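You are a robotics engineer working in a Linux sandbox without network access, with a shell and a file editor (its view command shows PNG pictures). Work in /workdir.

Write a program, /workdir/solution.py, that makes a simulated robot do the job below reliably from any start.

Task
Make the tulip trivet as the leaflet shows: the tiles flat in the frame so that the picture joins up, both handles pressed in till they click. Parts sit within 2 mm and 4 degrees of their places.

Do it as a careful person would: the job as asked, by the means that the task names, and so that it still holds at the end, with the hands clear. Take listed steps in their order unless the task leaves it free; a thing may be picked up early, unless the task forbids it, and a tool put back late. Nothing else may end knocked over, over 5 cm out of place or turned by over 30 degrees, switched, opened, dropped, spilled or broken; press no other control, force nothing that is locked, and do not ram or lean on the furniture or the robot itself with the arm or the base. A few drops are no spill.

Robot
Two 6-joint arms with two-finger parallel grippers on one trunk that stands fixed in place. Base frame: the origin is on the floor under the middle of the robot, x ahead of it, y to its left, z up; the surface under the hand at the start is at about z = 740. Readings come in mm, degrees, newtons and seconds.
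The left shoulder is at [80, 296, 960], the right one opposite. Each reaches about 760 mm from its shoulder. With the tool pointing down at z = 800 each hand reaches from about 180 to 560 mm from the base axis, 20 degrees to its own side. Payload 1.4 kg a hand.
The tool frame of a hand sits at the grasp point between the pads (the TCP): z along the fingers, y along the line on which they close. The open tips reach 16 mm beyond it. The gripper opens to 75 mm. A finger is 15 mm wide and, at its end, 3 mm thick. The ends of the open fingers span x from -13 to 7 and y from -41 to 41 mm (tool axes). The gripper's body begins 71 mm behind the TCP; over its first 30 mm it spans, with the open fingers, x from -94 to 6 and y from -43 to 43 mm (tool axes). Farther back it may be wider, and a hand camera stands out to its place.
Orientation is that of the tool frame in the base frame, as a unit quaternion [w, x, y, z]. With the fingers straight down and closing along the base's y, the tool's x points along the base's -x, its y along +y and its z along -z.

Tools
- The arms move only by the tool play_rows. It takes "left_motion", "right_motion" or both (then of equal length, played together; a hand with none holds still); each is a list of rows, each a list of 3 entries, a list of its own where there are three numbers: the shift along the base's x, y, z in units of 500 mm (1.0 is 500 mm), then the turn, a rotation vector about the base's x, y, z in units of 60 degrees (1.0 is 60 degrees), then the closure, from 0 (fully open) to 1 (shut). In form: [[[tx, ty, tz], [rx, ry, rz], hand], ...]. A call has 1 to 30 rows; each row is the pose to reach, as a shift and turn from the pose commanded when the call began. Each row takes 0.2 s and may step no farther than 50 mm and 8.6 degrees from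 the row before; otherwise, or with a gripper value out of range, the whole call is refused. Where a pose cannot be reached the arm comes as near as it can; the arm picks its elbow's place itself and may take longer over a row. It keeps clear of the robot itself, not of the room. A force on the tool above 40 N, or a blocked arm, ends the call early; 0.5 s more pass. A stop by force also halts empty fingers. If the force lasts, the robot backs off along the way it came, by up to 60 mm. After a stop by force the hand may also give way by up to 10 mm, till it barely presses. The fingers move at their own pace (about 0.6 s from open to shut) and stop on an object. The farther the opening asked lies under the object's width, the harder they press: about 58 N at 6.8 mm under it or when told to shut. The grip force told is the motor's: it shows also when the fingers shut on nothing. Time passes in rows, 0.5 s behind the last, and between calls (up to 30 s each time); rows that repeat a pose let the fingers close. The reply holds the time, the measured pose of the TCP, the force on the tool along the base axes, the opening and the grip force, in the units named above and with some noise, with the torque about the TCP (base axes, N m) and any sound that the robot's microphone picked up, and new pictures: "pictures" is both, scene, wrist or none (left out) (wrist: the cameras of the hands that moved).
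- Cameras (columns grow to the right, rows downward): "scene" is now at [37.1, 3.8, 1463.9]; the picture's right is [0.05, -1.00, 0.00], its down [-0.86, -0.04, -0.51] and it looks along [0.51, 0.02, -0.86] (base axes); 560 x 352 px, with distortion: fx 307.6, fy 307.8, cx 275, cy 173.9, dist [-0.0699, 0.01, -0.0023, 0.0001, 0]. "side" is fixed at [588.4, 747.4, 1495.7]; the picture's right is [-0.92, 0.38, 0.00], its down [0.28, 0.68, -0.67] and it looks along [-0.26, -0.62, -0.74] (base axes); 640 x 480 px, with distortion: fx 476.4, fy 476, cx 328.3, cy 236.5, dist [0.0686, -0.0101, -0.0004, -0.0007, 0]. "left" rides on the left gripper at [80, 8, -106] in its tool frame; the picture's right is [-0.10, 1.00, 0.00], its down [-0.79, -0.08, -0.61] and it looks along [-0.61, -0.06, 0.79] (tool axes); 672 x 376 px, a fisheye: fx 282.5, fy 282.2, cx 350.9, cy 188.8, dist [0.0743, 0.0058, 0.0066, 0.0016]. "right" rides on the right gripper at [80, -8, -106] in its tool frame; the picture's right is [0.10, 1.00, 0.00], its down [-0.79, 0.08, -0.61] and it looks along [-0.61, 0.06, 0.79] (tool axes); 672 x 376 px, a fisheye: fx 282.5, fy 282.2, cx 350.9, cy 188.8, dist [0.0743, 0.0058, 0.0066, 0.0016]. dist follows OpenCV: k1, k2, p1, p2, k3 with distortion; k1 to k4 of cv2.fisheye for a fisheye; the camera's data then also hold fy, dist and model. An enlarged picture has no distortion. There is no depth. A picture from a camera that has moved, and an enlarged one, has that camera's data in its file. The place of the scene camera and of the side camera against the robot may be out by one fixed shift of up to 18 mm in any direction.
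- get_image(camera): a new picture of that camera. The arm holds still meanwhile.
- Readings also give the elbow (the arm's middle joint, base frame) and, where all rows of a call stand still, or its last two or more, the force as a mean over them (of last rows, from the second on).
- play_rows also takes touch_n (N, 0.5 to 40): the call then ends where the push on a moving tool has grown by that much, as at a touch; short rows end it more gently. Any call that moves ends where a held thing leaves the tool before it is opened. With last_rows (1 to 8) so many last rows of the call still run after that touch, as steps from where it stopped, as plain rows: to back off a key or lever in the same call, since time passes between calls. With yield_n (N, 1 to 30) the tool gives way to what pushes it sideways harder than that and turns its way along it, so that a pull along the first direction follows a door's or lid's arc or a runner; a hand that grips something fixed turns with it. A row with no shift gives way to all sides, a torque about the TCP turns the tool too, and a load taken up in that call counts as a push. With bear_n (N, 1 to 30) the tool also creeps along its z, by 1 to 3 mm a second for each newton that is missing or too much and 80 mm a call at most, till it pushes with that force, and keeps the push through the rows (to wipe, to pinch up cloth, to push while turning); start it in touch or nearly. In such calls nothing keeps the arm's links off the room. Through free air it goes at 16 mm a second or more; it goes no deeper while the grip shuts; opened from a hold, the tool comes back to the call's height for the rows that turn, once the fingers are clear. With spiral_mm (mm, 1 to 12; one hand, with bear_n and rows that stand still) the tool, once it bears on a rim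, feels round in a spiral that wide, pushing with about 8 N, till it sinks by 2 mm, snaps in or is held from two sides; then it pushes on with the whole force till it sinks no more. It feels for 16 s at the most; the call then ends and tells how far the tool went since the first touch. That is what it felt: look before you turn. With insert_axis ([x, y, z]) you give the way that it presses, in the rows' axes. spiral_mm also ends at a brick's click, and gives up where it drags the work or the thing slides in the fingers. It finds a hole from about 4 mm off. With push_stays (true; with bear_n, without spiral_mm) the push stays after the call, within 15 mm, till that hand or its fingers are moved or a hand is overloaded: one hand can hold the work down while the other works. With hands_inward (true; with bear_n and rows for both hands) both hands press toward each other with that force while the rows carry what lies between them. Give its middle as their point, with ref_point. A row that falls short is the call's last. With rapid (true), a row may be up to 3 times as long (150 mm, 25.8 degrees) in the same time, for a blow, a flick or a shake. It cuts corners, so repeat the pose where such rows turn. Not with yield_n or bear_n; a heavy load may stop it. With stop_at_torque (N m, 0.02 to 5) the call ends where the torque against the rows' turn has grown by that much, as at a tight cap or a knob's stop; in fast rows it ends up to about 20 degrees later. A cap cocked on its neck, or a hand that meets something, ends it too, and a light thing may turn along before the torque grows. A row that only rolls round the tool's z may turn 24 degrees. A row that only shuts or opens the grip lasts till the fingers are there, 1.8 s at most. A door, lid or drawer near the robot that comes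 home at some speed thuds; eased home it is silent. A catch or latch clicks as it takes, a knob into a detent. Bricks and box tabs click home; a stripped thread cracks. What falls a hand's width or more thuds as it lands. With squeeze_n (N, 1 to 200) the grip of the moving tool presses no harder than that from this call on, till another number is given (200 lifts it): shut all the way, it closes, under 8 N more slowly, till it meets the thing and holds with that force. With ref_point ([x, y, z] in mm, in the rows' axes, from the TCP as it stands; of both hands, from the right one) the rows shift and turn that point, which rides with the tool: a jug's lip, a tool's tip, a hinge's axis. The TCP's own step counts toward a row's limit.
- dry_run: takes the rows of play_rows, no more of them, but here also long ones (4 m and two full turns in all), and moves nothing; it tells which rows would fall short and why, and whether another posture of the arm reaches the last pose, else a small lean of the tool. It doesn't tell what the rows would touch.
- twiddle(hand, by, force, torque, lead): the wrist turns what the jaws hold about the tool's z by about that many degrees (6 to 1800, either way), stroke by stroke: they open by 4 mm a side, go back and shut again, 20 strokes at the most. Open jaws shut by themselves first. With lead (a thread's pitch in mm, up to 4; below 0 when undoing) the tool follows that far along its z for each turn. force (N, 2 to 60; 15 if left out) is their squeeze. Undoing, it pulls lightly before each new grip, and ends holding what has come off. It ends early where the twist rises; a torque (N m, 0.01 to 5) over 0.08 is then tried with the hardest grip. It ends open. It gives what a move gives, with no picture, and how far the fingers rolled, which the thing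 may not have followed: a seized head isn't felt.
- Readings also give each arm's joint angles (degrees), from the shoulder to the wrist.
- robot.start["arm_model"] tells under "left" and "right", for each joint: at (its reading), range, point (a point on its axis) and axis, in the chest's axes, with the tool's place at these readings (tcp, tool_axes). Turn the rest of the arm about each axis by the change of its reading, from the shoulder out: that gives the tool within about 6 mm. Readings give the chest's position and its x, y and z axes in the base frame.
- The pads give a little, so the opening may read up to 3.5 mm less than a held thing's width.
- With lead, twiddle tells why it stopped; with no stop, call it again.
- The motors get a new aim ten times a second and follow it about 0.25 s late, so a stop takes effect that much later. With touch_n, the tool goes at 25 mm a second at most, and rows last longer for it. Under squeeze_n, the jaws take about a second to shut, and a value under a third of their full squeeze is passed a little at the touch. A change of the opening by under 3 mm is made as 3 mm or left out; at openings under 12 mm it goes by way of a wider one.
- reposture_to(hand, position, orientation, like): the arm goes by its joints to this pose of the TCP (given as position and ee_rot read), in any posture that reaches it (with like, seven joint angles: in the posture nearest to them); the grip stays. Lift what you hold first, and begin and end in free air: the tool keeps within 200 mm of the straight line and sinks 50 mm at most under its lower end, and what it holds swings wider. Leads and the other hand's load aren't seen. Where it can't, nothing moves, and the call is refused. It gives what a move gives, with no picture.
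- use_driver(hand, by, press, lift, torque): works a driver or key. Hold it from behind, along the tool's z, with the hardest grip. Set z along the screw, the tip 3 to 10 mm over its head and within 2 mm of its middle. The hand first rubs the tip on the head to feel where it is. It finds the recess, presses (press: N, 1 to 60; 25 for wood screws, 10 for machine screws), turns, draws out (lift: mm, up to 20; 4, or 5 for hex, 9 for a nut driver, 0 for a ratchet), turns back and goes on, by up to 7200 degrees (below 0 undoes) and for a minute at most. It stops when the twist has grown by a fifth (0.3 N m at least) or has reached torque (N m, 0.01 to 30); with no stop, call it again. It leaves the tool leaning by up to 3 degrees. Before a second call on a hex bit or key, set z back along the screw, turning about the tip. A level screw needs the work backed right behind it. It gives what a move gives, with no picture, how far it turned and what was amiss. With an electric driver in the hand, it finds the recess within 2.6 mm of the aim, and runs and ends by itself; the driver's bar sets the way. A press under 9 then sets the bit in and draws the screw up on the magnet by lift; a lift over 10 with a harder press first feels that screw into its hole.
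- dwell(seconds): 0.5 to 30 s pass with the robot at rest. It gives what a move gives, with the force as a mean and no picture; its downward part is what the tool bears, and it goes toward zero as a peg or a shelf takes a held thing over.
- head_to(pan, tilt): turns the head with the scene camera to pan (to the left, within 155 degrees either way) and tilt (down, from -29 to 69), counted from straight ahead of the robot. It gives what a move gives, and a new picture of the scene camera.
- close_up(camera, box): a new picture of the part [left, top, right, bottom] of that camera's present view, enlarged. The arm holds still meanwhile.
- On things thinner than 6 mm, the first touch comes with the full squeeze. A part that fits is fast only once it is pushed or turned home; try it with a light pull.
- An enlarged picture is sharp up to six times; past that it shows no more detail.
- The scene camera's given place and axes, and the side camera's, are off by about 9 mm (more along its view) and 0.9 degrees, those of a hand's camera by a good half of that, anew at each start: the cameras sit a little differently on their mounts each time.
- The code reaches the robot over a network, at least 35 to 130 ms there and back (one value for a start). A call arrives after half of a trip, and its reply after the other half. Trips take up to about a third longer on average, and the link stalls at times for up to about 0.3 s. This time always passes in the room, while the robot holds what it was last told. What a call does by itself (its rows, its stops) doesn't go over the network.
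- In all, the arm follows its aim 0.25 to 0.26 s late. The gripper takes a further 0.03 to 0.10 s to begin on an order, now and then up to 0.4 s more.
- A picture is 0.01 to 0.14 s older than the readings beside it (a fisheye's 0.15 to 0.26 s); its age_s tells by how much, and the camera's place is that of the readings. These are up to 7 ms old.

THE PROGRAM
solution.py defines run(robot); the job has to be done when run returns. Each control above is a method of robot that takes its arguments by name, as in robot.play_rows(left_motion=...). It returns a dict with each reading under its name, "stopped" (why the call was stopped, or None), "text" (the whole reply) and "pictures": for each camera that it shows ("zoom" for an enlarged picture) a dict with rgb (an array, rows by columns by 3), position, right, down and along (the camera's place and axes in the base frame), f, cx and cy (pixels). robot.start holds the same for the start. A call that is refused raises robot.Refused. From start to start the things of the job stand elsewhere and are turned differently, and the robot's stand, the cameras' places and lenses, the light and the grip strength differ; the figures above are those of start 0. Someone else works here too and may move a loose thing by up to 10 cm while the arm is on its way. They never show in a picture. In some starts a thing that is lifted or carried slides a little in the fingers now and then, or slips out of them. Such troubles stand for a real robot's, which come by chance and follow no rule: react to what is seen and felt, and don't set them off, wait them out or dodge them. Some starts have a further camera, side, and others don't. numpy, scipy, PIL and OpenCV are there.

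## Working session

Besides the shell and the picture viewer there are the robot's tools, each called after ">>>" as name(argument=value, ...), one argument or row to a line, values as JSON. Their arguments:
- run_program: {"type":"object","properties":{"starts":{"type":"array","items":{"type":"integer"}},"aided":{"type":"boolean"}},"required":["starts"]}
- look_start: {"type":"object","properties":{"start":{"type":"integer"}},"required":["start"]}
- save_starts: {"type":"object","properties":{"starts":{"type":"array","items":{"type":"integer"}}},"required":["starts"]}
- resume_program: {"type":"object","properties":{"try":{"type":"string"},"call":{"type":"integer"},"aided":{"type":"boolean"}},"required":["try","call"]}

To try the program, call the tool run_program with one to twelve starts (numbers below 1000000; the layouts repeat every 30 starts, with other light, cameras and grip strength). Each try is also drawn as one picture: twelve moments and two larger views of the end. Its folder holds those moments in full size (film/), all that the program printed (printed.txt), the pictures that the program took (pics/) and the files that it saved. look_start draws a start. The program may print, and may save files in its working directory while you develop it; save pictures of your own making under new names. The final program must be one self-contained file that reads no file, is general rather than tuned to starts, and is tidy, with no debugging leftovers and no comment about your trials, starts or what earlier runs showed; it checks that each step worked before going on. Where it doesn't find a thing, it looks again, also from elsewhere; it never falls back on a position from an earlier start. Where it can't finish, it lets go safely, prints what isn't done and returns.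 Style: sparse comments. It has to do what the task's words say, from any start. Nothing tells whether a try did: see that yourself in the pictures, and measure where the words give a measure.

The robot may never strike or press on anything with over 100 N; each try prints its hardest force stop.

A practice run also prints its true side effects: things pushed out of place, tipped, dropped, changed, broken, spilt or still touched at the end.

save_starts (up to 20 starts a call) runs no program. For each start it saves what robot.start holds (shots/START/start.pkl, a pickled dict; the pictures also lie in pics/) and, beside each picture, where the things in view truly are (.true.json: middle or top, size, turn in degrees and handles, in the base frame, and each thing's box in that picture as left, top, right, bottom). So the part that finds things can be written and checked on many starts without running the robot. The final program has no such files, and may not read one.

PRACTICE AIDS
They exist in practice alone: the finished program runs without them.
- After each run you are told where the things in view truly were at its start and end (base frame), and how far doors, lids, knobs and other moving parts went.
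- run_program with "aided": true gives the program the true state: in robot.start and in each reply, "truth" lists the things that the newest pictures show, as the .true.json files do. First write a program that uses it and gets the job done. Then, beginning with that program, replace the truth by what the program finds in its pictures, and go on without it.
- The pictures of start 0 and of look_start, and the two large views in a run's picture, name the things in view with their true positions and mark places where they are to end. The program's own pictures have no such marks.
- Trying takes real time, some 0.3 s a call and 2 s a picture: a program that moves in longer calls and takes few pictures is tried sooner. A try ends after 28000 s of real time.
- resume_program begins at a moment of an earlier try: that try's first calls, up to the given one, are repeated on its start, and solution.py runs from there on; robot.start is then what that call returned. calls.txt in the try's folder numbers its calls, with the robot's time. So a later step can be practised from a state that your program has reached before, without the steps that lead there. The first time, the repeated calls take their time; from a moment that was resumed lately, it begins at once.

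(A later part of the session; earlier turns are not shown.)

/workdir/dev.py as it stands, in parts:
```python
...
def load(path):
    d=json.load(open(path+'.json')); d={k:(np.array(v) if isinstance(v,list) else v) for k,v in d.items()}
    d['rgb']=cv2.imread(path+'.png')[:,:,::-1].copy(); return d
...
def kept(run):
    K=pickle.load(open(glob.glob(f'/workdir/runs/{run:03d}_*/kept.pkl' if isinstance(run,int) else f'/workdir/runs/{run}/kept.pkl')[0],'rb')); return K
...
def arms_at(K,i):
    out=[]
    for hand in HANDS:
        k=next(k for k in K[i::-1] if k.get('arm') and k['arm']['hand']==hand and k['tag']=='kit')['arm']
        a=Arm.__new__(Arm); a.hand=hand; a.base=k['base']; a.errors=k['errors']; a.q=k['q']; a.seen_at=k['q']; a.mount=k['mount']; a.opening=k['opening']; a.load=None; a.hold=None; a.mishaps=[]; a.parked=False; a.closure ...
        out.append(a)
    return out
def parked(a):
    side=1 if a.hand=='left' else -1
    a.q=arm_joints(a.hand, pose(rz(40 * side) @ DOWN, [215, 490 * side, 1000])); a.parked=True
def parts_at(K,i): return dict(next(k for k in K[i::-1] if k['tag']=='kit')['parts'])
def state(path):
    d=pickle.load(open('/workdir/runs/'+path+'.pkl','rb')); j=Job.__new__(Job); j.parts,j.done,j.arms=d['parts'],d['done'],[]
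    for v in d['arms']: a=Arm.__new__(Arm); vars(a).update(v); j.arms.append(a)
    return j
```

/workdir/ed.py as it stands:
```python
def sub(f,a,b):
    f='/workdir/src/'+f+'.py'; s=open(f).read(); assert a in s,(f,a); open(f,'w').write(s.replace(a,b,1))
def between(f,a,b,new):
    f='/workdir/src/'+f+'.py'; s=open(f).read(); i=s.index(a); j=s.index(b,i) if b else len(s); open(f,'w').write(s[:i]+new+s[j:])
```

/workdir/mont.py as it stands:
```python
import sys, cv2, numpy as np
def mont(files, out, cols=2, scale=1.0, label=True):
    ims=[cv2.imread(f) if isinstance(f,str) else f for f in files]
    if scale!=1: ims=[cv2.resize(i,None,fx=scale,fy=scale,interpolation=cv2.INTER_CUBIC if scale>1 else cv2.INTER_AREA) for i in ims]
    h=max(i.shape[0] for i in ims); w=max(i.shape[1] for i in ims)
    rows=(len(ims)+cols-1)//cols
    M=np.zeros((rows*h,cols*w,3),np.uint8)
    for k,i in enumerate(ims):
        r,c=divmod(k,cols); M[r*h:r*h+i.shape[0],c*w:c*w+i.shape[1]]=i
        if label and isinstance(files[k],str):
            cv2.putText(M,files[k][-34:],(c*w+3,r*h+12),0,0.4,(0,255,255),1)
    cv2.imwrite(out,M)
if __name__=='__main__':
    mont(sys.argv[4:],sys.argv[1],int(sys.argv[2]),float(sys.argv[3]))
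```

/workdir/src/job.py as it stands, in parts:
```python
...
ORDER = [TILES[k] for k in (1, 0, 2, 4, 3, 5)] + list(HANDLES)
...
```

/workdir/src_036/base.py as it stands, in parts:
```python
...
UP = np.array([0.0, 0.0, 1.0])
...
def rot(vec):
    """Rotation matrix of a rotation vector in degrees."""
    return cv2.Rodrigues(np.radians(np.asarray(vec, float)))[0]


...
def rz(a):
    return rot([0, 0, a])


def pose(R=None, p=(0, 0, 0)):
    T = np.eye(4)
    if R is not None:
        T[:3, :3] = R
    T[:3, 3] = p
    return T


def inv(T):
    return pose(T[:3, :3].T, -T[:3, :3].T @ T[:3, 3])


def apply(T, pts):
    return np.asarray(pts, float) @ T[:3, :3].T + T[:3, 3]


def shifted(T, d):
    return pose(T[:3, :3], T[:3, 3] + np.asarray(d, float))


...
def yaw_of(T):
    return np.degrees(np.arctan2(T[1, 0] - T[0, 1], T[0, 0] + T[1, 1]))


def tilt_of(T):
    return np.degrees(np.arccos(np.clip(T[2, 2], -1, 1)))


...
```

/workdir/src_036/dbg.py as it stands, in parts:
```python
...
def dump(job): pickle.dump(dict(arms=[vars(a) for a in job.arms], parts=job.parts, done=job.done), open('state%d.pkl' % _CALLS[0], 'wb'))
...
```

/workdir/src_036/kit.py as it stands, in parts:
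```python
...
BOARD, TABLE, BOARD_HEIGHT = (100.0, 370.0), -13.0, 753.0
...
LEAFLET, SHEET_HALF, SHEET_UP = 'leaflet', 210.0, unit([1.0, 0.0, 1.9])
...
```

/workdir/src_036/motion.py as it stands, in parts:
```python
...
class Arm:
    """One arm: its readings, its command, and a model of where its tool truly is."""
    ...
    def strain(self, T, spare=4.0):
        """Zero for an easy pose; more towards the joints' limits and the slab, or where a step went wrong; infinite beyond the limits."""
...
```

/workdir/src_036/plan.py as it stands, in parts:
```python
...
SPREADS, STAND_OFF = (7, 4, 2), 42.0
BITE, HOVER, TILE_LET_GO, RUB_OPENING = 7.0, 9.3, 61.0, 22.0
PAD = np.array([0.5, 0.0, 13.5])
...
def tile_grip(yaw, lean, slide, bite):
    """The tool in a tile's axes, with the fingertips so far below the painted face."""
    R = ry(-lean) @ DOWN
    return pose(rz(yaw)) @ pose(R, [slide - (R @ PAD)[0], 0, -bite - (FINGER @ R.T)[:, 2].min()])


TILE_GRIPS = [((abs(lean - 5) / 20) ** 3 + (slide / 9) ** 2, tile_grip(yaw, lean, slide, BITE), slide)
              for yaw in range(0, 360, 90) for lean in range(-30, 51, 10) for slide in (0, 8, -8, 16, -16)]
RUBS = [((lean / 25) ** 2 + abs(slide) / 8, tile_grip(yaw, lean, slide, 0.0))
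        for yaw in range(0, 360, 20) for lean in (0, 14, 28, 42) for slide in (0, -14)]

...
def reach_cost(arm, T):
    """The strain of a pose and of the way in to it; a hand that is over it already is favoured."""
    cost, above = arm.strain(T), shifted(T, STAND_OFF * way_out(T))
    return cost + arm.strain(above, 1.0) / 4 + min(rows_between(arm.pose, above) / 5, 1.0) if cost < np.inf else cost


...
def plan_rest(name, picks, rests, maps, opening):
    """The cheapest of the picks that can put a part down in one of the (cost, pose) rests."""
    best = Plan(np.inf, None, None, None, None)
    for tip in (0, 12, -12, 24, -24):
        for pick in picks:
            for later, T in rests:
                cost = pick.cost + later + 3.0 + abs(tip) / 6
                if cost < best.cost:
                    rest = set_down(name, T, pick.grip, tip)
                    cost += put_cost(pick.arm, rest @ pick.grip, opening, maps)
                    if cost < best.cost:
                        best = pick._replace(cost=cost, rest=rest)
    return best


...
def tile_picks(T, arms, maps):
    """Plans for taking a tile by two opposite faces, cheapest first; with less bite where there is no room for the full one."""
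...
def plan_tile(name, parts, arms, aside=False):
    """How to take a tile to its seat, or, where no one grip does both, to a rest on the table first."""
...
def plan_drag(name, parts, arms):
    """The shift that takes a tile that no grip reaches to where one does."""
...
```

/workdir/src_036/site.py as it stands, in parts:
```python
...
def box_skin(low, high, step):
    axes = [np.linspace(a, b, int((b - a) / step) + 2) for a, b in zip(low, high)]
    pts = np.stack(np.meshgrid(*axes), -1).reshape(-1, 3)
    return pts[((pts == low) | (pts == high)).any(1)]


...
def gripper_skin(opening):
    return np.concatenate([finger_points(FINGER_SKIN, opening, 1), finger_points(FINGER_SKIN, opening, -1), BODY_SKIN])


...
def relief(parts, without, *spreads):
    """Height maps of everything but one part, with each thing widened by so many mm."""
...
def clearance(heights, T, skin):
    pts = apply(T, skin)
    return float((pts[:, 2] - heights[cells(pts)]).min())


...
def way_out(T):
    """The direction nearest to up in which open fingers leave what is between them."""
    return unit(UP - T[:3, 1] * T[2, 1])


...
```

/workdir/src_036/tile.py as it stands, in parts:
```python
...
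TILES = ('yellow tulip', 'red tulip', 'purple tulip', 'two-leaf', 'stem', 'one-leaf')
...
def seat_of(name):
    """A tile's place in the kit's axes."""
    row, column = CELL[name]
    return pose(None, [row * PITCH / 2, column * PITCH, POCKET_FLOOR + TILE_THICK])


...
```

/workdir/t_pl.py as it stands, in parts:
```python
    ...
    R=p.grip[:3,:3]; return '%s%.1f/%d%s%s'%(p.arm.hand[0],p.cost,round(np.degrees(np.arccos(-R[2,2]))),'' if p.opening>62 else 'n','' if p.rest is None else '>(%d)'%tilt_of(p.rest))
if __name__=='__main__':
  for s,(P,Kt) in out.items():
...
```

```bash
cd /workdir && cat t_rand.py; cat lg.sh sk.py; ls shots | tr '\n' ' '; nproc; for r in runs/03[4-8]_*; do [ -f $r/log.txt ] && grep -m1 survey $r/log.txt | cut -c1-330 | sed "s|^|$(basename $r) |"; done
```

```text
exec(open('t_pl.py').read().split("if __name__")[0])
from scipy.optimize import minimize
rng=np.random.default_rng(int(sys.argv[1])); none=0; N=int(sys.argv[2]); costs=[]
for it in range(N):
    s=it%10; Kt=out[s][1]; arms=mkarms(Kt); P={n:seat_of(n) for n in TILES}; n=HANDLES[0]
    H,=relief(P,None,0); c=np.array([rng.uniform(-150,120),rng.choice([-1,1])*rng.uniform(0,410),0]); yaw=rng.uniform(0,360)
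    def T_of(x):
        R=rz(yaw)@ry(x[1])@rx(97+x[0]); T=pose(R,c-R@HANDLE_MIDDLE); return shifted(T,-clearance(H,T,HANDLE_SKIN)*UP)
    f=lambda x: apply(T_of(x),[0,0,-11])[2]
    g=[(a,b) for a in range(-36,37,4) for b in range(-20,21,2)]; T=T_of(min(g,key=f)); P[n]=T
    p=plan_handle(n,P,arms,list(HANDLE_SEATS))
    costs.append(p.cost if p else 99)
    if p is None or p.cost>13: print(s,Kt[:2,3],apply(T,HANDLE_MIDDLE).round(),round(yaw),round(tilt_of(T)),p and (round(p.cost,1),p.opening,p.rest is not None), len(handle_picks(n,T,arms,relief(P,n,*SPREADS),relief({n:T},None,2)[0])))
print(np.percentile(costs,[10,50,80,90,95]), np.mean(np.array(costs)==99))
#!/bin/bash
# lg.sh RUN PATTERN [before] [after] [max]
grep -v '  go \|  kit ' runs/$1/log.txt | grep -m ${5:-99} -B${3:-6} -A${4:-0} "$2" | cut -c1-${W:-190}
exec(open('dev.py').read())
K=kept(sys.argv[1] if '_' in sys.argv[1] else int(sys.argv[1])); idx=list(map(int,sys.argv[2:])); ims=[]
for i in idx:
    k=K[i]
    if k['tag']=='handle':
        v=kview(k); s=2.6*282/v.f[0]; im=kdraw(k,s); c=(v.project(apply(k['T'],HANDLE_MIDDLE))*s).astype(int); im=cv2.copyMakeBorder(im,300,300,300,300,0)[c[1]+300-210:c[1]+300+210,c[0]+300-220:c[0]+300+220].copy()
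        cv2.putText(im,'%d %.2f'%(i,k['share']),(5,20),0,0.6,(0,255,255),2); ims.append(im)
    else: ims.append(kdraw(k,1.0 if len(idx)>1 else 2))
mont(ims,'v/a.png',(3 if K[idx[0]]['tag']=='handle' else 2) if len(idx)>1 else 1)
0 1 10 11 12 13 14 15 16 17 18 19 2 3 30 31 32 33 34 35 36 37 38 39 4 40 41 42 43 44 45 46 47 48 49 5 6 7 8 9 2
035_start33   5   0 survey {'yellow': ([95.0, -291.0, 9.0], 0), 'red tu': ([-116.0, 233.0, 8.0], 18), 'purple': ([109.0, 314.0, 7.0], 18), 'one-le': ([45.0, 205.0, 9.0], 1), 'stem': ([107.0, -176.0, 9.0], 21), 'two-le': ([73.0, -382.0, 8.0], 16), 'first ': ([-50.0, -340.0, 4.0], 91), 'second': ([-62.0, 389.0, -5.0], 125)}
035_start34   5   0 survey {'yellow': ([70.0, -288.0, 9.0], 1), 'red tu': ([-78.0, 247.0, 9.0], 1), 'purple': ([-118.0, 348.0, 8.0], 15), 'stem': ([46.0, -211.0, 9.0], 0), 'one-le': ([79.0, 186.0, 10.0], 1), 'two-le': ([113.0, -381.0, 8.0], 19), 'first ': ([-46.0, -248.0, 3.0], 97), 'second': ([2.0, 383.0, 3.0], 99)}
035_start40   5   0 survey {'yellow': ([92.0, -328.0, 9.0], 1), 'red tu': ([-105.0, 204.0, 7.0], 23), 'purple': ([-106.0, 377.0, 8.0], 26), 'one-le': ([39.0, 187.0, 9.0], 1), 'two-le': ([-95.0, -212.0, 9.0], 1), 'stem': ([98.0, -193.0, 8.0], 0), 'first ': ([26.0, 341.0, 8.0], 97), 'second': ([-2.0, -370.0, 4.0], 82)}
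035_start46   5   0 survey {'yellow': ([29.0, -328.0, 9.0], 1), 'red tu': ([-66.0, 228.0, 9.0], 0), 'purple': ([68.0, 370.0, 8.0], 0), 'two-le': ([-45.0, -210.0, 9.0], 0), 'stem': ([61.0, -189.0, 8.0], 0), 'one-le': ([90.0, 217.0, 10.0], 0), 'first ': ([-38.0, 348.0, 37.0], 33), 'second': ([-127.0, -325.0, 13.0], 81)}
035_start63   5   0 survey {'yellow': ([95.0, -291.0, 9.0], 1), 'red tu': ([-116.0, 232.0, 8.0], 18), 'purple': ([109.0, 314.0, 7.0], 18), 'one-le': ([45.0, 204.0, 10.0], 1), 'stem': ([107.0, -176.0, 9.0], 21), 'two-le': ([73.0, -381.0, 8.0], 16), 'first ': ([-50.0, -340.0, 4.0], 91), 'second': ([-58.0, 390.0, -10.0], 125)}
035_start76   5   0 survey {'yellow': ([28.0, -328.0, 9.0], 1), 'red tu': ([-66.0, 228.0, 10.0], 0), 'purple': ([67.0, 369.0, 10.0], 0), 'two-le': ([-44.0, -210.0, 9.0], 1), 'stem': ([61.0, -188.0, 8.0], 0), 'one-le': ([91.0, 217.0, 8.0], 1), 'first ': ([-20.0, 361.0, 2.0], 97), 'second': ([-119.0, -328.0, 1.0], 99)}
036_start60   5   0 survey {'yellow': ([115.0, -330.0, 8.0], 15), 'red tu': ([-75.0, 179.0, 10.0], 0), 'purple': ([-29.0, 384.0, 7.0], 16), 'one-le': ([45.0, 205.0, 10.0], 1), 'two-le': ([-46.0, -260.0, 9.0], 1), 'stem': ([113.0, -131.0, 5.0], 22), 'first ': ([-33.0, 320.0, 35.0], 1), 'second': ([-16.0, -362.0, 10.0], 75)}
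036_start61   5   0 survey {'yellow': ([112.0, -283.0, 8.0], 18), 'red tu': ([-114.0, 178.0, 7.0], 17), 'purple': ([49.0, 333.0, 9.0], 0), 'two-le': ([-61.0, -195.0, 9.0], 1), 'one-le': ([64.0, 214.0, 10.0], 1), 'stem': ([46.0, -211.0, 8.0], 0), 'first ': ([-33.0, 364.0, 2.0], 96), 'second': ([93.0, -376.0, 2.0], 80)}
036_start62   5   0 survey {'yellow': ([98.0, -321.0, 9.0], 1), 'red tu': ([-54.0, 193.0, 10.0], 0), 'purple': ([76.0, 302.0, 10.0], 0), 'two-le': ([-3.0, -219.0, 9.0], 0), 'one-le': ([35.0, 178.0, 10.0], 0), 'stem': ([71.0, -228.0, 8.0], 0), 'first ': ([13.0, -310.0, 4.0], 97), 'second': ([-75.0, 327.0, 3.0], 95)}
036_start64   5   0 survey {'yellow': ([70.0, -288.0, 9.0], 1), 'red tu': ([-78.0, 248.0, 8.0], 0), 'purple': ([-118.0, 348.0, 7.0], 15), 'one-le': ([79.0, 186.0, 10.0], 1), 'stem': ([46.0, -211.0, 9.0], 0), 'two-le': ([113.0, -381.0, 7.0], 19), 'first ': ([-46.0, -248.0, 3.0], 97), 'second': ([1.0, 382.0, 5.0], 99)}
036_start65   5   0 survey {'yellow': ([-66.0, -206.0, 9.0], 0), 'red tu': ([-2.0, 174.0, 8.0], 1), 'purple': ([-14.0, 375.0, 7.0], 24), 'one-le': ([98.0, 210.0, 9.0], 1), 'stem': ([88.0, -196.0, 9.0], 0), 'two-le': ([74.0, -386.0, 9.0], 15), 'first ': ([18.0, -273.0, 3.0], 97), 'second': ([83.0, 339.0, 2.0], 89)}
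036_start66   5   0 survey {'yellow': ([-71.0, -361.0, 8.0], 0), 'red tu': ([-10.0, 185.0, 9.0], 1), 'purple': ([69.0, 374.0, 8.0], 29), 'stem': ([46.0, -211.0, 8.0], 1), 'two-le': ([-106.0, -208.0, 8.0], 20), 'one-le': ([110.0, 201.0, 8.0], 20), 'first ': ([-64.0, 206.0, 2.0], 95), 'second': ([49.0, -389.0, -4.0], 106)}
036_start67   5   0 survey {'yellow': ([-7.0, -362.0, 9.0], 1), 'red tu': ([-50.0, 376.0, 8.0], 19), 'purple': ([72.0, 343.0, 10.0], 0), 'two-le': ([-33.0, -236.0, 9.0], 1), 'one-le': ([61.0, 209.0, 9.0], 1), 'stem': ([100.0, -180.0, 9.0], 0), 'first ': ([-100.0, 72.0, 2.0], 97), 'second': ([-121.0, -292.0, -5.0], 99)}
036_start68   5   0 survey {'yellow': ([75.0, -377.0, 9.0], 25), 'red tu': ([-119.0, 175.0, 8.0], 17), 'purple': ([21.0, 364.0, 10.0], 0), 'two-le': ([-75.0, -197.0, 10.0], 1), 'stem': ([42.0, -177.0, 9.0], 0), 'one-le': ([99.0, 175.0, 10.0], 1), 'first ': ([5.0, -307.0, 2.0], 97), 'second': ([-66.0, 276.0, 2.0], 96)}
036_start69   5   0 survey {'yellow': ([54.0, -331.0, 9.0], 0), 'red tu': ([-65.0, 353.0, 9.0], 1), 'purple': ([-70.0, 179.0, 9.0], 0), 'one-le': ([59.0, 212.0, 9.0], 1), 'two-le': ([-87.0, -214.0, 10.0], 1), 'stem': ([63.0, -226.0, 9.0], 0), 'first ': ([-35.0, 246.0, 2.0], 94), 'second': ([-51.0, -333.0, 5.0], 92)}
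036_start70   5   0 survey {'yellow': ([91.0, -328.0, 9.0], 0), 'red tu': ([-106.0, 203.0, 9.0], 23), 'purple': ([-106.0, 376.0, 8.0], 26), 'two-le': ([-95.0, -212.0, 9.0], 1), 'one-le': ([38.0, 187.0, 9.0], 0), 'stem': ([97.0, -193.0, 8.0], 0), 'first ': ([-2.0, -369.0, 5.0], 82), 'second': ([31.0, 344.0, 2.0], 95)}
036_start71   5   0 survey {'yellow': ([-110.0, -365.0, 8.0], 18), 'red tu': ([-39.0, 236.0, 9.0], 0), 'purple': ([67.0, 360.0, 9.0], 0), 'two-le': ([-48.0, -238.0, 10.0], 0), 'one-le': ([45.0, 205.0, 9.0], 1), 'stem': ([94.0, -178.0, 8.0], 0), 'first ': ([-14.0, -386.0, -3.0], 125), 'second': ([-115.0, 343.0, 1.0], 104)}
036_start76   5   0 survey {'yellow': ([28.0, -328.0, 9.0], 1), 'red tu': ([-66.0, 228.0, 10.0], 0), 'purple': ([67.0, 369.0, 10.0], 0), 'two-le': ([-44.0, -211.0, 9.0], 1), 'stem': ([61.0, -188.0, 8.0], 0), 'one-le': ([91.0, 217.0, 9.0], 1), 'first ': ([-20.0, 363.0, 7.0], 88), 'second': ([-124.0, -327.0, 7.0], 96)}
038_start21   5   0 survey {'yellow': ([82.0, -328.0, 8.0], 1), 'red tu': ([100.0, 369.0, 9.0], 0), 'purple': ([-107.0, 181.0, 7.0], 21), 'two-le': ([-95.0, -181.0, 9.0], 0), 'one-le': ([92.0, 202.0, 9.0], 1), 'stem': ([90.0, -224.0, 8.0], 0), 'first ': ([0.0, 277.0, 3.0], 95), 'second': ([-137.0, -300.0, 11.0], 114)}
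038_start22   5   0 survey {'yellow': ([5.0, -231.0, 9.0], 1), 'red tu': ([-69.0, 232.0, 9.0], 1), 'purple': ([72.0, 374.0, 8.0], 20), 'two-le': ([-87.0, -221.0, 8.0], 0), 'one-le': ([82.0, 181.0, 9.0], 1), 'stem': ([92.0, -218.0, 9.0], 0), 'first ': ([-118.0, -127.0, -10.0], 126), 'second': ([-52.0, 382.0, -3.0], 115)}
038_start27   5   0 survey {'yellow': ([29.0, -345.0, 9.0], 0), 'red tu': ([-1.0, 378.0, 7.0], 24), 'purple': ([101.0, 376.0, 7.0], 21), 'one-le': ([45.0, 205.0, 9.0], 1), 'two-le': ([-85.0, -205.0, 10.0], 0), 'stem': ([106.0, -166.0, 10.0], 25), 'first ': ([-89.0, 363.0, 2.0], 97), 'second': ([-107.0, -352.0, 4.0], 80)}
```

```bash
cd /workdir && cat > t_lay.py <<'E'
exec(open('dev.py').read())
import os,re
out={}
for d in sorted(glob.glob('runs/03[0-8]_start*'),reverse=True):
    s=int(d.split('start')[1])%30
    if s in out or not os.path.exists(d+'/kept.pkl'): continue
    try:
        K=kept(os.path.basename(d)); i=max(i for i,k in enumerate(K[:12]) if k['tag']=='kit'); arms=arms_at(K,i); P=parts_at(K,i)
    except Exception as e: print(d,e); continue
    out[s]=dict(arms=[vars(a) for a in arms],parts=P)
    print(s,inv(arms[0].base)[:3,3].round(),round(yaw_of(arms[0].base),1),P[LEAFLET][:3,3],round(yaw_of(P[LEAFLET])), [round(yaw_of(P[n])) for n in TILES if n in P])
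pickle.dump(out,open('lay.pkl','wb'))
E
python3 t_lay.py | sort -n
```

```text
0 [485.  78. 753.] 0.3 [174.  65. -13.] -4 [-118, -111, -47, -166, 0, 90]
1 [472. -20. 753.] -0.1 [158.  -5. -13.] -2 [11, -156, 144, 41, -90, -146]
2 [482. -17. 753.] 0.3 [166.  55. -13.] 6 [27, -121, -25, 172, 94, 65]
3 [ 472. -135.  753.] 0.9 [182.  45. -13.] -6 [106, -13, -35, -36, -168, 90]
4 [472. -60. 753.] 0.5 [162. 100. -13.] -4 [56, -163, -150, -64, -90, -137]
5 [481.  52. 753.] -0.7 [158. -40. -13.] -2 [79, 71, -107, 23, -77, -51]
6 [ 489. -124.  753.] 0.0 [162. -20. -13.] -2 [-50, -33, 0, -48, -90, 86]
7 [482. -56. 753.] 0.2 [178. -15. -13.] 2 [164, 121, -144, -128, 159, -166]
8 [472. -13. 753.] -0.0 [ 166. -145.  -13.] 6 [93, 10, -5, 66, 123, 109]
9 [473. -63. 753.] 0.6 [150.  55. -13.] -2 [-34, 86, 158, -59, -99, 80]
10 [516.  42. 753.] -0.1 [174. -85. -13.] 0 [-79, 89, -116, 63, -61, 111]
11 [482. -84. 753.] -0.3 [166.  90. -13.] 4 [-44, 118, 92, 134, -96, 90]
16 [498. -13. 753.] 0.4 [158. -60. -13.] 0 [46, 88, -119, 0, 35, 18]
21 [ 466. -125.  753.] -0.1 [158.  -5. -13.] -2 [-172, 105, -105, -149, 48, -56]
22 [ 496. -119.  753.] -0.9 [154.  60. -13.] -4 [-52, 148, 120, -177, 106, 41]
27 [538.  66. 753.] 0.1 [178.  40. -13.] -6 [-91, 91, 32, -13, 179, 90]
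```

```bash
cd /workdir && cat > t_mc.py <<'E'
exec(open('dev.py').read())
LAY=pickle.load(open('lay.pkl','rb'))
def world_(rng):
    s=rng.choice(list(LAY)); arms=[]
    base=inv(pose(None,[rng.choice([rng.uniform(466,500),rng.uniform(500,545)]),rng.uniform(-135,85),753]))
    for v in LAY[s]['arms']:
        a=Arm.__new__(Arm); vars(a).update(v); a.base=base; parked(a); a.mishaps=[]; arms.append(a)
    return arms,{LEAFLET:pose(rz(rng.uniform(-6,6)),[rng.uniform(150,182),rng.uniform(-145,100),TABLE])}
SK=box_skin((-27,-27,-10),(27,27,0),3.0); SK=SK[SK[:,2]<-9]
def settle_tile(H,xy,yaw):
    def T_of(a,b):
        R=rot([a,b,0])@rz(yaw); T=pose(R,[*xy,0]-R@[0,0,-5]); return shifted(T,-clearance(H,T,SK)*UP)
    f=lambda g: apply(T_of(*g),[0,0,-5])[2]
    g=(0,0)
    for _ in range(40):
        n=min([(g[0]+a,g[1]+b) for a in (0,-2,2) for b in (0,-2,2)],key=lambda h:f(h)+1e-3*(h!=g))
        if n==g: break
        g=n
    return T_of(*g)
def case(seed):
    rng=np.random.default_rng(seed); arms,P=world_(rng); name=TILES[rng.integers(6)]
    for n in ORDER[:ORDER.index(name)]: P[n]=seat_of(n)
    H,=relief({n:T for n,T in P.items() if n!=LEAFLET},None,0)
    while True:
        xy=[rng.uniform(-125,118) if seed%2 else rng.uniform(85,118),rng.choice([-1,1])*rng.uniform(120,390)]
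        T=settle_tile(H,xy,rng.uniform(0,360))
        if T[2,3]<13 and clearance(relief({LEAFLET:P[LEAFLET]},None,0)[0],T,SK)>-3: break
    P[name]=T
    return name,P,arms
if __name__=='__main__':
    res=[]
    for seed in range(int(sys.argv[1]),int(sys.argv[2])):
        name,P,arms=case(seed); T=P[name]; t=time.time()
        p=plan_tile(name,P,arms); w=None
        if p is None:
            w=plan_drag(name,P,arms)
            print(seed,name,inv(arms[0].base)[:2,3].round(),T[:3,3].round(),round(yaw_of(T))%90,round(tilt_of(T)),P[LEAFLET][:2,3].round(),'picks',len(tile_picks(T,arms,relief(P,name,*SPREADS))),'drag',w,round(time.time()-t),flush=True)
        res.append(0 if p else 1 if w is not None else 2)
    print(np.bincount(res,minlength=3))
E
(timeout 550 python3 t_mc.py 0 150 > v/mc0.txt &  timeout 550 python3 t_mc.py 150 300 > v/mc1.txt; wait); cat v/mc0.txt v/mc1.txt
```

```text
28 red tulip [ 534. -128.] [104. 332.   9.] 29 20 [161.  70.] picks 0 drag None 2
40 yellow tulip [ 542. -122.] [ 106. -317.    9.] 40 18 [180. -28.] picks 0 drag None 2
62 one-leaf [535. -72.] [114. 184.   7.] 28 16 [180. -19.] picks 0 drag None 2
92 two-leaf [516. -62.] [ 108. -132.    9.] 55 20 [ 177. -136.] picks 0 drag [ -0. -35.   0.] 1
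97 one-leaf [523.  80.] [ 107. -122.    8.] 8 22 [ 174. -137.] picks 0 drag None 2
[145   1   4]
226 red tulip [543.  48.] [ 113. -296.    7.] 59 16 [153. -33.] picks 0 drag [ -0. -35.   0.] 2
280 red tulip [535.  34.] [ 111. -125.    8.] 25 20 [164. -64.] picks 0 drag None 1
298 purple tulip [521.  70.] [ 107. -138.    9.] 71 22 [ 169. -131.] picks 0 drag None 1
[147   1   2]
```

```bash
cd /workdir && cat > t_mc2.py <<'E'
exec(open('t_mc.py').read().split("if __name__")[0])
for seed in (28,40,62,92,97,226,280,298):
    name,P,arms=case(seed); T=P[name]; maps=relief(P,name,*SPREADS)
    print('seed',seed,name,T[:3,3].round())
    for yaw in range(0,360,90):
      for lean in range(-60,81,5):
        row=[]
        for slide in (0,-8,-16,-22):
            G=T@tile_grip(yaw,lean,slide,BITE)
            for a in arms:
                s=a.strain(G); s2=a.strain(shifted(G,STAND_OFF*way_out(G)),1.0)
                c=min(clearance(maps[2],shifted(G,d*way_out(G)),gripper_skin(60)) for d in (0,7,18))
                if s<np.inf and c>-8: row.append((slide,a.hand[0],round(float(s),1),round(float(s2),1),round(c,1)))
        if row: print('  ',yaw,lean,round(180-tilt_of(T@tile_grip(yaw,lean,0,BITE))),row)
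    print('   rubs',[(round(c,1),a.hand[0],round(float(reach_cost(a,T@g)),1),round(clearance(maps[2],T@g,gripper_skin(22)),1)) for a in arms for c,g in RUBS if reach_cost(a,T@g)<np.inf][:8])
E
python3 t_mc2.py
```

```text
seed 28 red tulip [104. 332.   9.]
   270 50 33 [(-16, 'l', 1.2, inf, 2.7), (-22, 'l', 0.8, inf, 4.5)]
   270 55 38 [(0, 'l', 0.4, 1.6, 8.0), (-8, 'l', 0.2, 0.9, 10.4), (-16, 'l', 0.0, 0.5, 2.5), (-22, 'l', 0.0, 0.3, 4.3)]
   270 60 43 [(0, 'l', 0.0, 0.1, -1.2), (-8, 'l', 0.0, 0.0, 1.7), (-16, 'l', 0.0, 0.0, 2.3), (-22, 'l', 0.0, 0.0, 4.1)]
   270 65 48 [(-22, 'l', 0.0, 0.0, -7.0)]
   rubs []
seed 40 yellow tulip [ 106. -317.    9.]
   270 50 40 [(-22, 'r', 0.9, inf, 10.5)]
   270 55 45 [(0, 'r', 0.5, inf, -6.5), (-8, 'r', 0.2, 1.2, -4.9), (-16, 'r', 0.0, 0.6, -3.3), (-22, 'r', 0.0, 0.4, -2.1)]
   rubs []
seed 62 one-leaf [114. 184.   7.]
   rubs []
seed 92 two-leaf [ 108. -132.    9.]
   0 50 43 [(0, 'r', 0.8, inf, -0.3), (-8, 'r', 0.5, inf, 1.0), (-16, 'r', 0.2, inf, 1.3), (-22, 'r', 0.1, 1.6, 3.4)]
   270 50 34 [(0, 'r', 1.2, inf, 5.2), (-8, 'r', 0.8, inf, 7.6), (-16, 'r', 0.5, inf, 10.0), (-22, 'r', 0.3, 1.6, 6.4)]
   270 55 38 [(0, 'r', 0.1, 0.7, -7.5), (-8, 'r', 0.0, 0.5, -2.7), (-16, 'r', 0.0, 0.3, -2.7), (-22, 'r', 0.0, 0.2, -0.9)]
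   rubs [(2.8, 'r', 1.4, 14.1), (4.6, 'r', 1.0, 14.8), (2.8, 'r', 1.1, 11.3), (4.6, 'r', 1.0, 12.8), (4.6, 'r', 1.3, 10.4)]
seed 97 one-leaf [ 107. -122.    8.]
   270 55 33 [(-8, 'r', 1.1, inf, 3.6), (-16, 'r', 0.4, 0.9, 6.6), (-22, 'r', 0.2, 0.4, 8.8)]
   270 60 38 [(0, 'r', 0.1, 0.3, 2.6), (-8, 'r', 0.0, 0.0, 3.4), (-16, 'r', 0.0, 0.0, 6.4), (-22, 'r', 0.0, 0.0, 8.1)]
   270 65 43 [(-8, 'r', 0.0, 0.0, -7.5), (-16, 'r', 0.0, 0.0, -4.6), (-22, 'r', 0.0, 0.0, -1.6)]
   rubs []
seed 226 red tulip [ 113. -296.    7.]
   180 50 37 [(-8, 'r', 1.1, inf, 6.9), (-16, 'r', 0.6, inf, 8.7), (-22, 'r', 0.3, 1.3, 7.1)]
   180 55 42 [(0, 'r', 0.1, 0.7, 0.5), (-8, 'r', 0.0, 0.3, 2.4), (-16, 'r', 0.0, 0.1, 4.3), (-22, 'r', 0.0, 0.0, 5.7)]
   180 60 47 [(-22, 'r', 0.0, 0.0, -7.2)]
   rubs [(4.6, 'r', 2.0, 11.0)]
seed 280 red tulip [ 111. -125.    8.]
   270 55 36 [(0, 'r', 1.2, inf, 5.5), (-8, 'r', 0.4, 0.9, 8.1), (-16, 'r', 0.1, 0.3, 7.2), (-22, 'r', 0.0, 0.1, 3.6)]
   270 60 41 [(0, 'r', 0.0, 0.0, 4.0), (-8, 'r', 0.0, 0.0, 6.6), (-16, 'r', 0.0, 0.0, 8.9), (-22, 'r', 0.0, 0.0, 3.4)]
   270 65 46 [(-8, 'r', 0.0, 0.0, -6.4), (-16, 'r', 0.0, 0.0, -3.8), (-22, 'r', 0.0, 0.0, -1.9)]
   rubs []
seed 298 purple tulip [ 107. -138.    9.]
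   270 60 39 [(0, 'r', 0.9, inf, -2.1), (-8, 'r', 0.5, 1.5, 0.8), (-16, 'r', 0.3, 0.9, 3.7), (-22, 'r', 0.1, 0.6, 5.9)]
   270 65 44 [(-22, 'l', 0.8, 1.1, -7.1), (-22, 'r', 0.0, 0.0, -7.1)]
   rubs []
```

```bash
cd /workdir && python3 - <<'E'
from ed import *
sub('plan',"for yaw in range(0, 360, 90) for lean in range(-30, 51, 10) for slide","for yaw in range(0, 360, 90) for lean in (*range(-30, 51, 10), 55, 60) for slide")
sub('plan',"for lean in (0, 14, 28, 42) for slide","for lean in (0, 14, 28, 42, 56) for slide")
sub('plan',"for tip in (0, 12, -12, 24, -24):","for tip in (0, 12, -12, 24, -24, 30):")
E
cat > t_27b.py <<'E'
exec(open('t_mc.py').read().split("if __name__")[0])
def show(name,P,arms):
    t=time.time(); p=plan_tile(name,P,arms)
    print(name, p and (round(p.cost,1),p.arm.hand,round(180-tilt_of(p.grip)),apply(p.grip,PAD),p.opening,p.rest is not None and (p.rest[:3,3],round(tilt_of(p.rest)),round(180-tilt_of(p.rest@p.grip)))), None if p else plan_drag(name,P,arms), round(time.time()-t,1))
j=state('038_start27/state128'); show('stem',j.parts,j.arms)
for seed in (28,40,62,92,97,226,280,298): show(*case(seed))
E
python3 t_27b.py; sed -n 100,135p runs/037_start21/calls.txt | cut -c1-160; ls runs/037_start21/pics | grep png | sed -n 40,90p | tr '\n' ' '
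```

```text
stem (np.float64(25.9), 'right', 55, array([16.  , -0.  , -0.49]), 67.0, (array([-160.  ,  112.74,    3.9 ]), 12, 43)) None 0.3
red tulip (np.float64(23.0), 'left', 55, array([ 0.  ,  0.  , -0.49]), 67.0, (array([-160.  ,  127.92,    3.9 ]), 12, 43)) None 0.3
yellow tulip None None 2.3
one-leaf None [ 0. 96.  0.] 1.7
two-leaf None [ -0. -35.   0.] 2.0
one-leaf (np.float64(26.9), 'right', 55, array([ 0.  , 16.  , -0.49]), 67.0, (array([-160.  ,  -80.26,    3.9 ]), 12, 43)) None 0.3
red tulip (np.float64(24.4), 'right', 55, array([ 8.  , -0.  , -0.49]), 67.0, (array([-160. ,  -47.5,    3.9]), 12, 43)) None 0.2
red tulip (np.float64(26.5), 'right', 55, array([ 0.  ,  8.  , -0.49]), 67.0, (array([-160.  , -124.41,    3.9 ]), 12, 43)) None 0.2
purple tulip (np.float64(33.5), 'right', 60, array([ 0.  , 16.  , -0.37]), 67.0, (array([-160.  ,   20.15,    3.9 ]), 12, 48)) None 0.1
100 260.1 s play_rows
101 260.1 s get_image
102 263.8 s play_rows
103 267.4 s play_rows
104 267.5 s get_image
105 269.6 s play_rows
106 274.7 s play_rows
107 275.9 s play_rows
108 278.2 s play_rows
109 283.4 s play_rows
110 284.5 s head_to
111 284.8 s close_up
112 284.8 s close_up
113 284.9 s close_up
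114 303.7 s head_to
115 303.9 s close_up
116 304.0 s close_up
117 304.1 s close_up
118 324.7 s head_to
119 324.9 s close_up
120 325.0 s close_up
121 325.1 s close_up
122 346.1 s head_to
123 346.3 s close_up
124 346.4 s close_up
125 346.5 s close_up
126 369.2 s play_rows
127 373.0 s play_rows
128 373.1 s get_image
129 397.4 s play_rows
130 397.4 s get_image
131 422.8 s play_rows
132 427.0 s play_rows
133 431.0 s play_rows
134 431.0 s get_image
135 434.8 s play_rows
129_right.png 131_right.png 134_right.png 141_scene.png 142_zoom.png 143_zoom.png 144_zoom.png 145_scene.png 146_zoom.png 147_zoom.png 148_zoom.png 149_scene.png 150_zoom.png 151_zoom.png 152_zoom.png 153_scene.png 154_zoom.png 155_zoom.png 156_zoom.png 160_left.png 163_left.png 168_right.png 172_scene.png 173_zoom.png 174_zoom.png 175_zoom.png 176_scene.png 177_zoom.png 178_zoom.png 179_zoom.png 180_scene.png 181_zoom.png 182_zoom.png 183_zoom.png 184_scene.png 185_zoom.png 186_zoom.png 187_zoom.png 188_scene.png 189_zoom.png 190_zoom.png 191_zoom.png 192_scene.png 193_zoom.png 194_zoom.png 195_zoom.png 196_scene.png 197_zoom.png 198_zoom.png 199_zoom.png 202_left.png 
```

```bash
cd /workdir && ls runs/037_start21/pics | grep zoom.png | tr '\n' ' ' | cut -c1-1500; python3 - <<'E'
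exec(open('dev.py').read())
d='runs/037_start21/pics/'
import os
L=sorted(f for f in os.listdir(d) if f.endswith('zoom.png'))
ims=[cv2.resize(cv2.imread(d+f),None,fx=1,fy=1) for f in ('112_zoom.png','143_zoom.png','174_zoom.png','186_zoom.png')]
print([i.shape for i in ims]); mont(ims,'v/a.png',2)
E
```

```text
003_zoom.png 004_zoom.png 005_zoom.png 010_zoom.png 022_zoom.png 142_zoom.png 143_zoom.png 144_zoom.png 146_zoom.png 147_zoom.png 148_zoom.png 150_zoom.png 151_zoom.png 152_zoom.png 154_zoom.png 155_zoom.png 156_zoom.png 173_zoom.png 174_zoom.png 175_zoom.png 177_zoom.png 178_zoom.png 179_zoom.png 181_zoom.png 182_zoom.png 183_zoom.png 185_zoom.png 186_zoom.png 187_zoom.png 189_zoom.png 190_zoom.png 191_zoom.png 193_zoom.png 194_zoom.png 195_zoom.png 197_zoom.png 198_zoom.png 199_zoom.png 227_zoom.png 228_zoom.png 229_zoom.png 231_zoom.png 232_zoom.png 233_zoom.png 235_zoom.png 236_zoom.png 237_zoom.png 239_zoom.png 240_zoom.png 241_zoom.png 243_zoom.png 244_zoom.png 245_zoom.png 247_zoom.png 248_zoom.png 249_zoom.png 276_zoom.png 277_zoom.png 278_zoom.png 280_zoom.png 281_zoom.png 282_zoom.png 284_zoom.png 285_zoom.png 286_zoom.png 288_zoom.png 289_zoom.png 290_zoom.png 316_zoom.png 317_zoom.png 318_zoom.png 320_zoom.png 321_zoom.png 322_zoom.png 324_zoom.png 325_zoom.png 326_zoom.png 328_zoom.png 329_zoom.png 330_zoom.png 332_zoom.png 333_zoom.png 334_zoom.png 360_zoom.png 361_zoom.png 362_zoom.png 364_zoom.png 365_zoom.png 366_zoom.png 368_zoom.png 369_zoom.png 370_zoom.png 372_zoom.png 373_zoom.png 374_zoom.png 404_zoom.png 405_zoom.png 406_zoom.png 490_zoom.png 493_zoom.png 497_zoom.png 503_zoom.png 504_zoom.png 505_zoom.png 509_zoom.png 512_zoom.png 516_zoom.png 521_zoom.png 525_zoom.png 528_zoom.png 533_zoom.png 535_zoom.png 544_zoom.png 545_zoom.png 549_zoom.png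 550_z[ WARN:0@0.363] global loadsave.cpp:275 findDecoder imread_('runs/037_start21/pics/112_zoom.png'): can't open/read file: check file path/integrity
Traceback (most recent call last):
  File "<stdin>", line 5, in <module>
cv2.error: OpenCV(4.12.0) /io/opencv/modules/imgproc/src/resize.cpp:4208: error: (-215:Assertion failed) !ssize.empty() in function 'resize'
```

View /workdir/v/a.png

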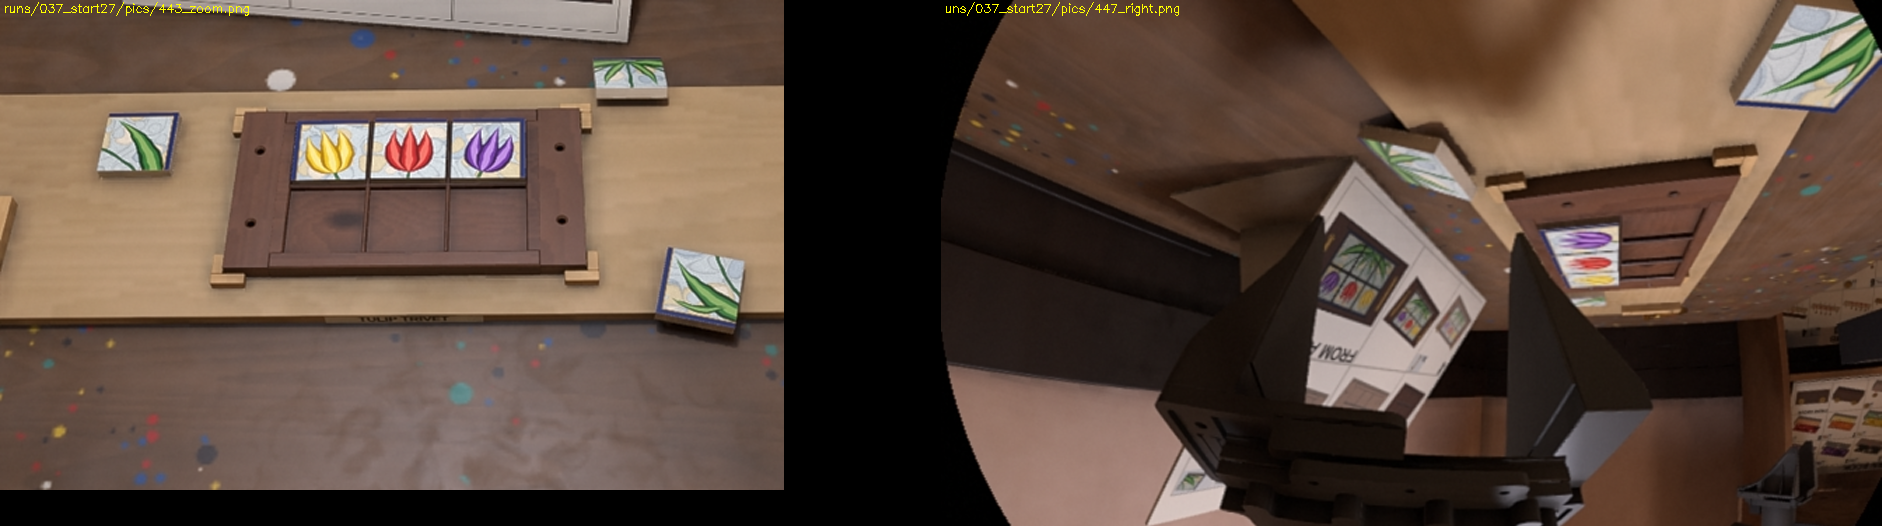

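```bash
cd /workdir && python3 - <<'E'
exec(open('dev.py').read())
d='runs/037_start21/pics/'
ims=[cv2.imread(d+f) for f in ('143_zoom.png','174_zoom.png','228_zoom.png','405_zoom.png')]
print([i.shape for i in ims]); mont(ims,'v/a.png',2)
E
```

```text
[(350, 560, 3), (350, 560, 3), (350, 560, 3), (350, 560, 3)]
```

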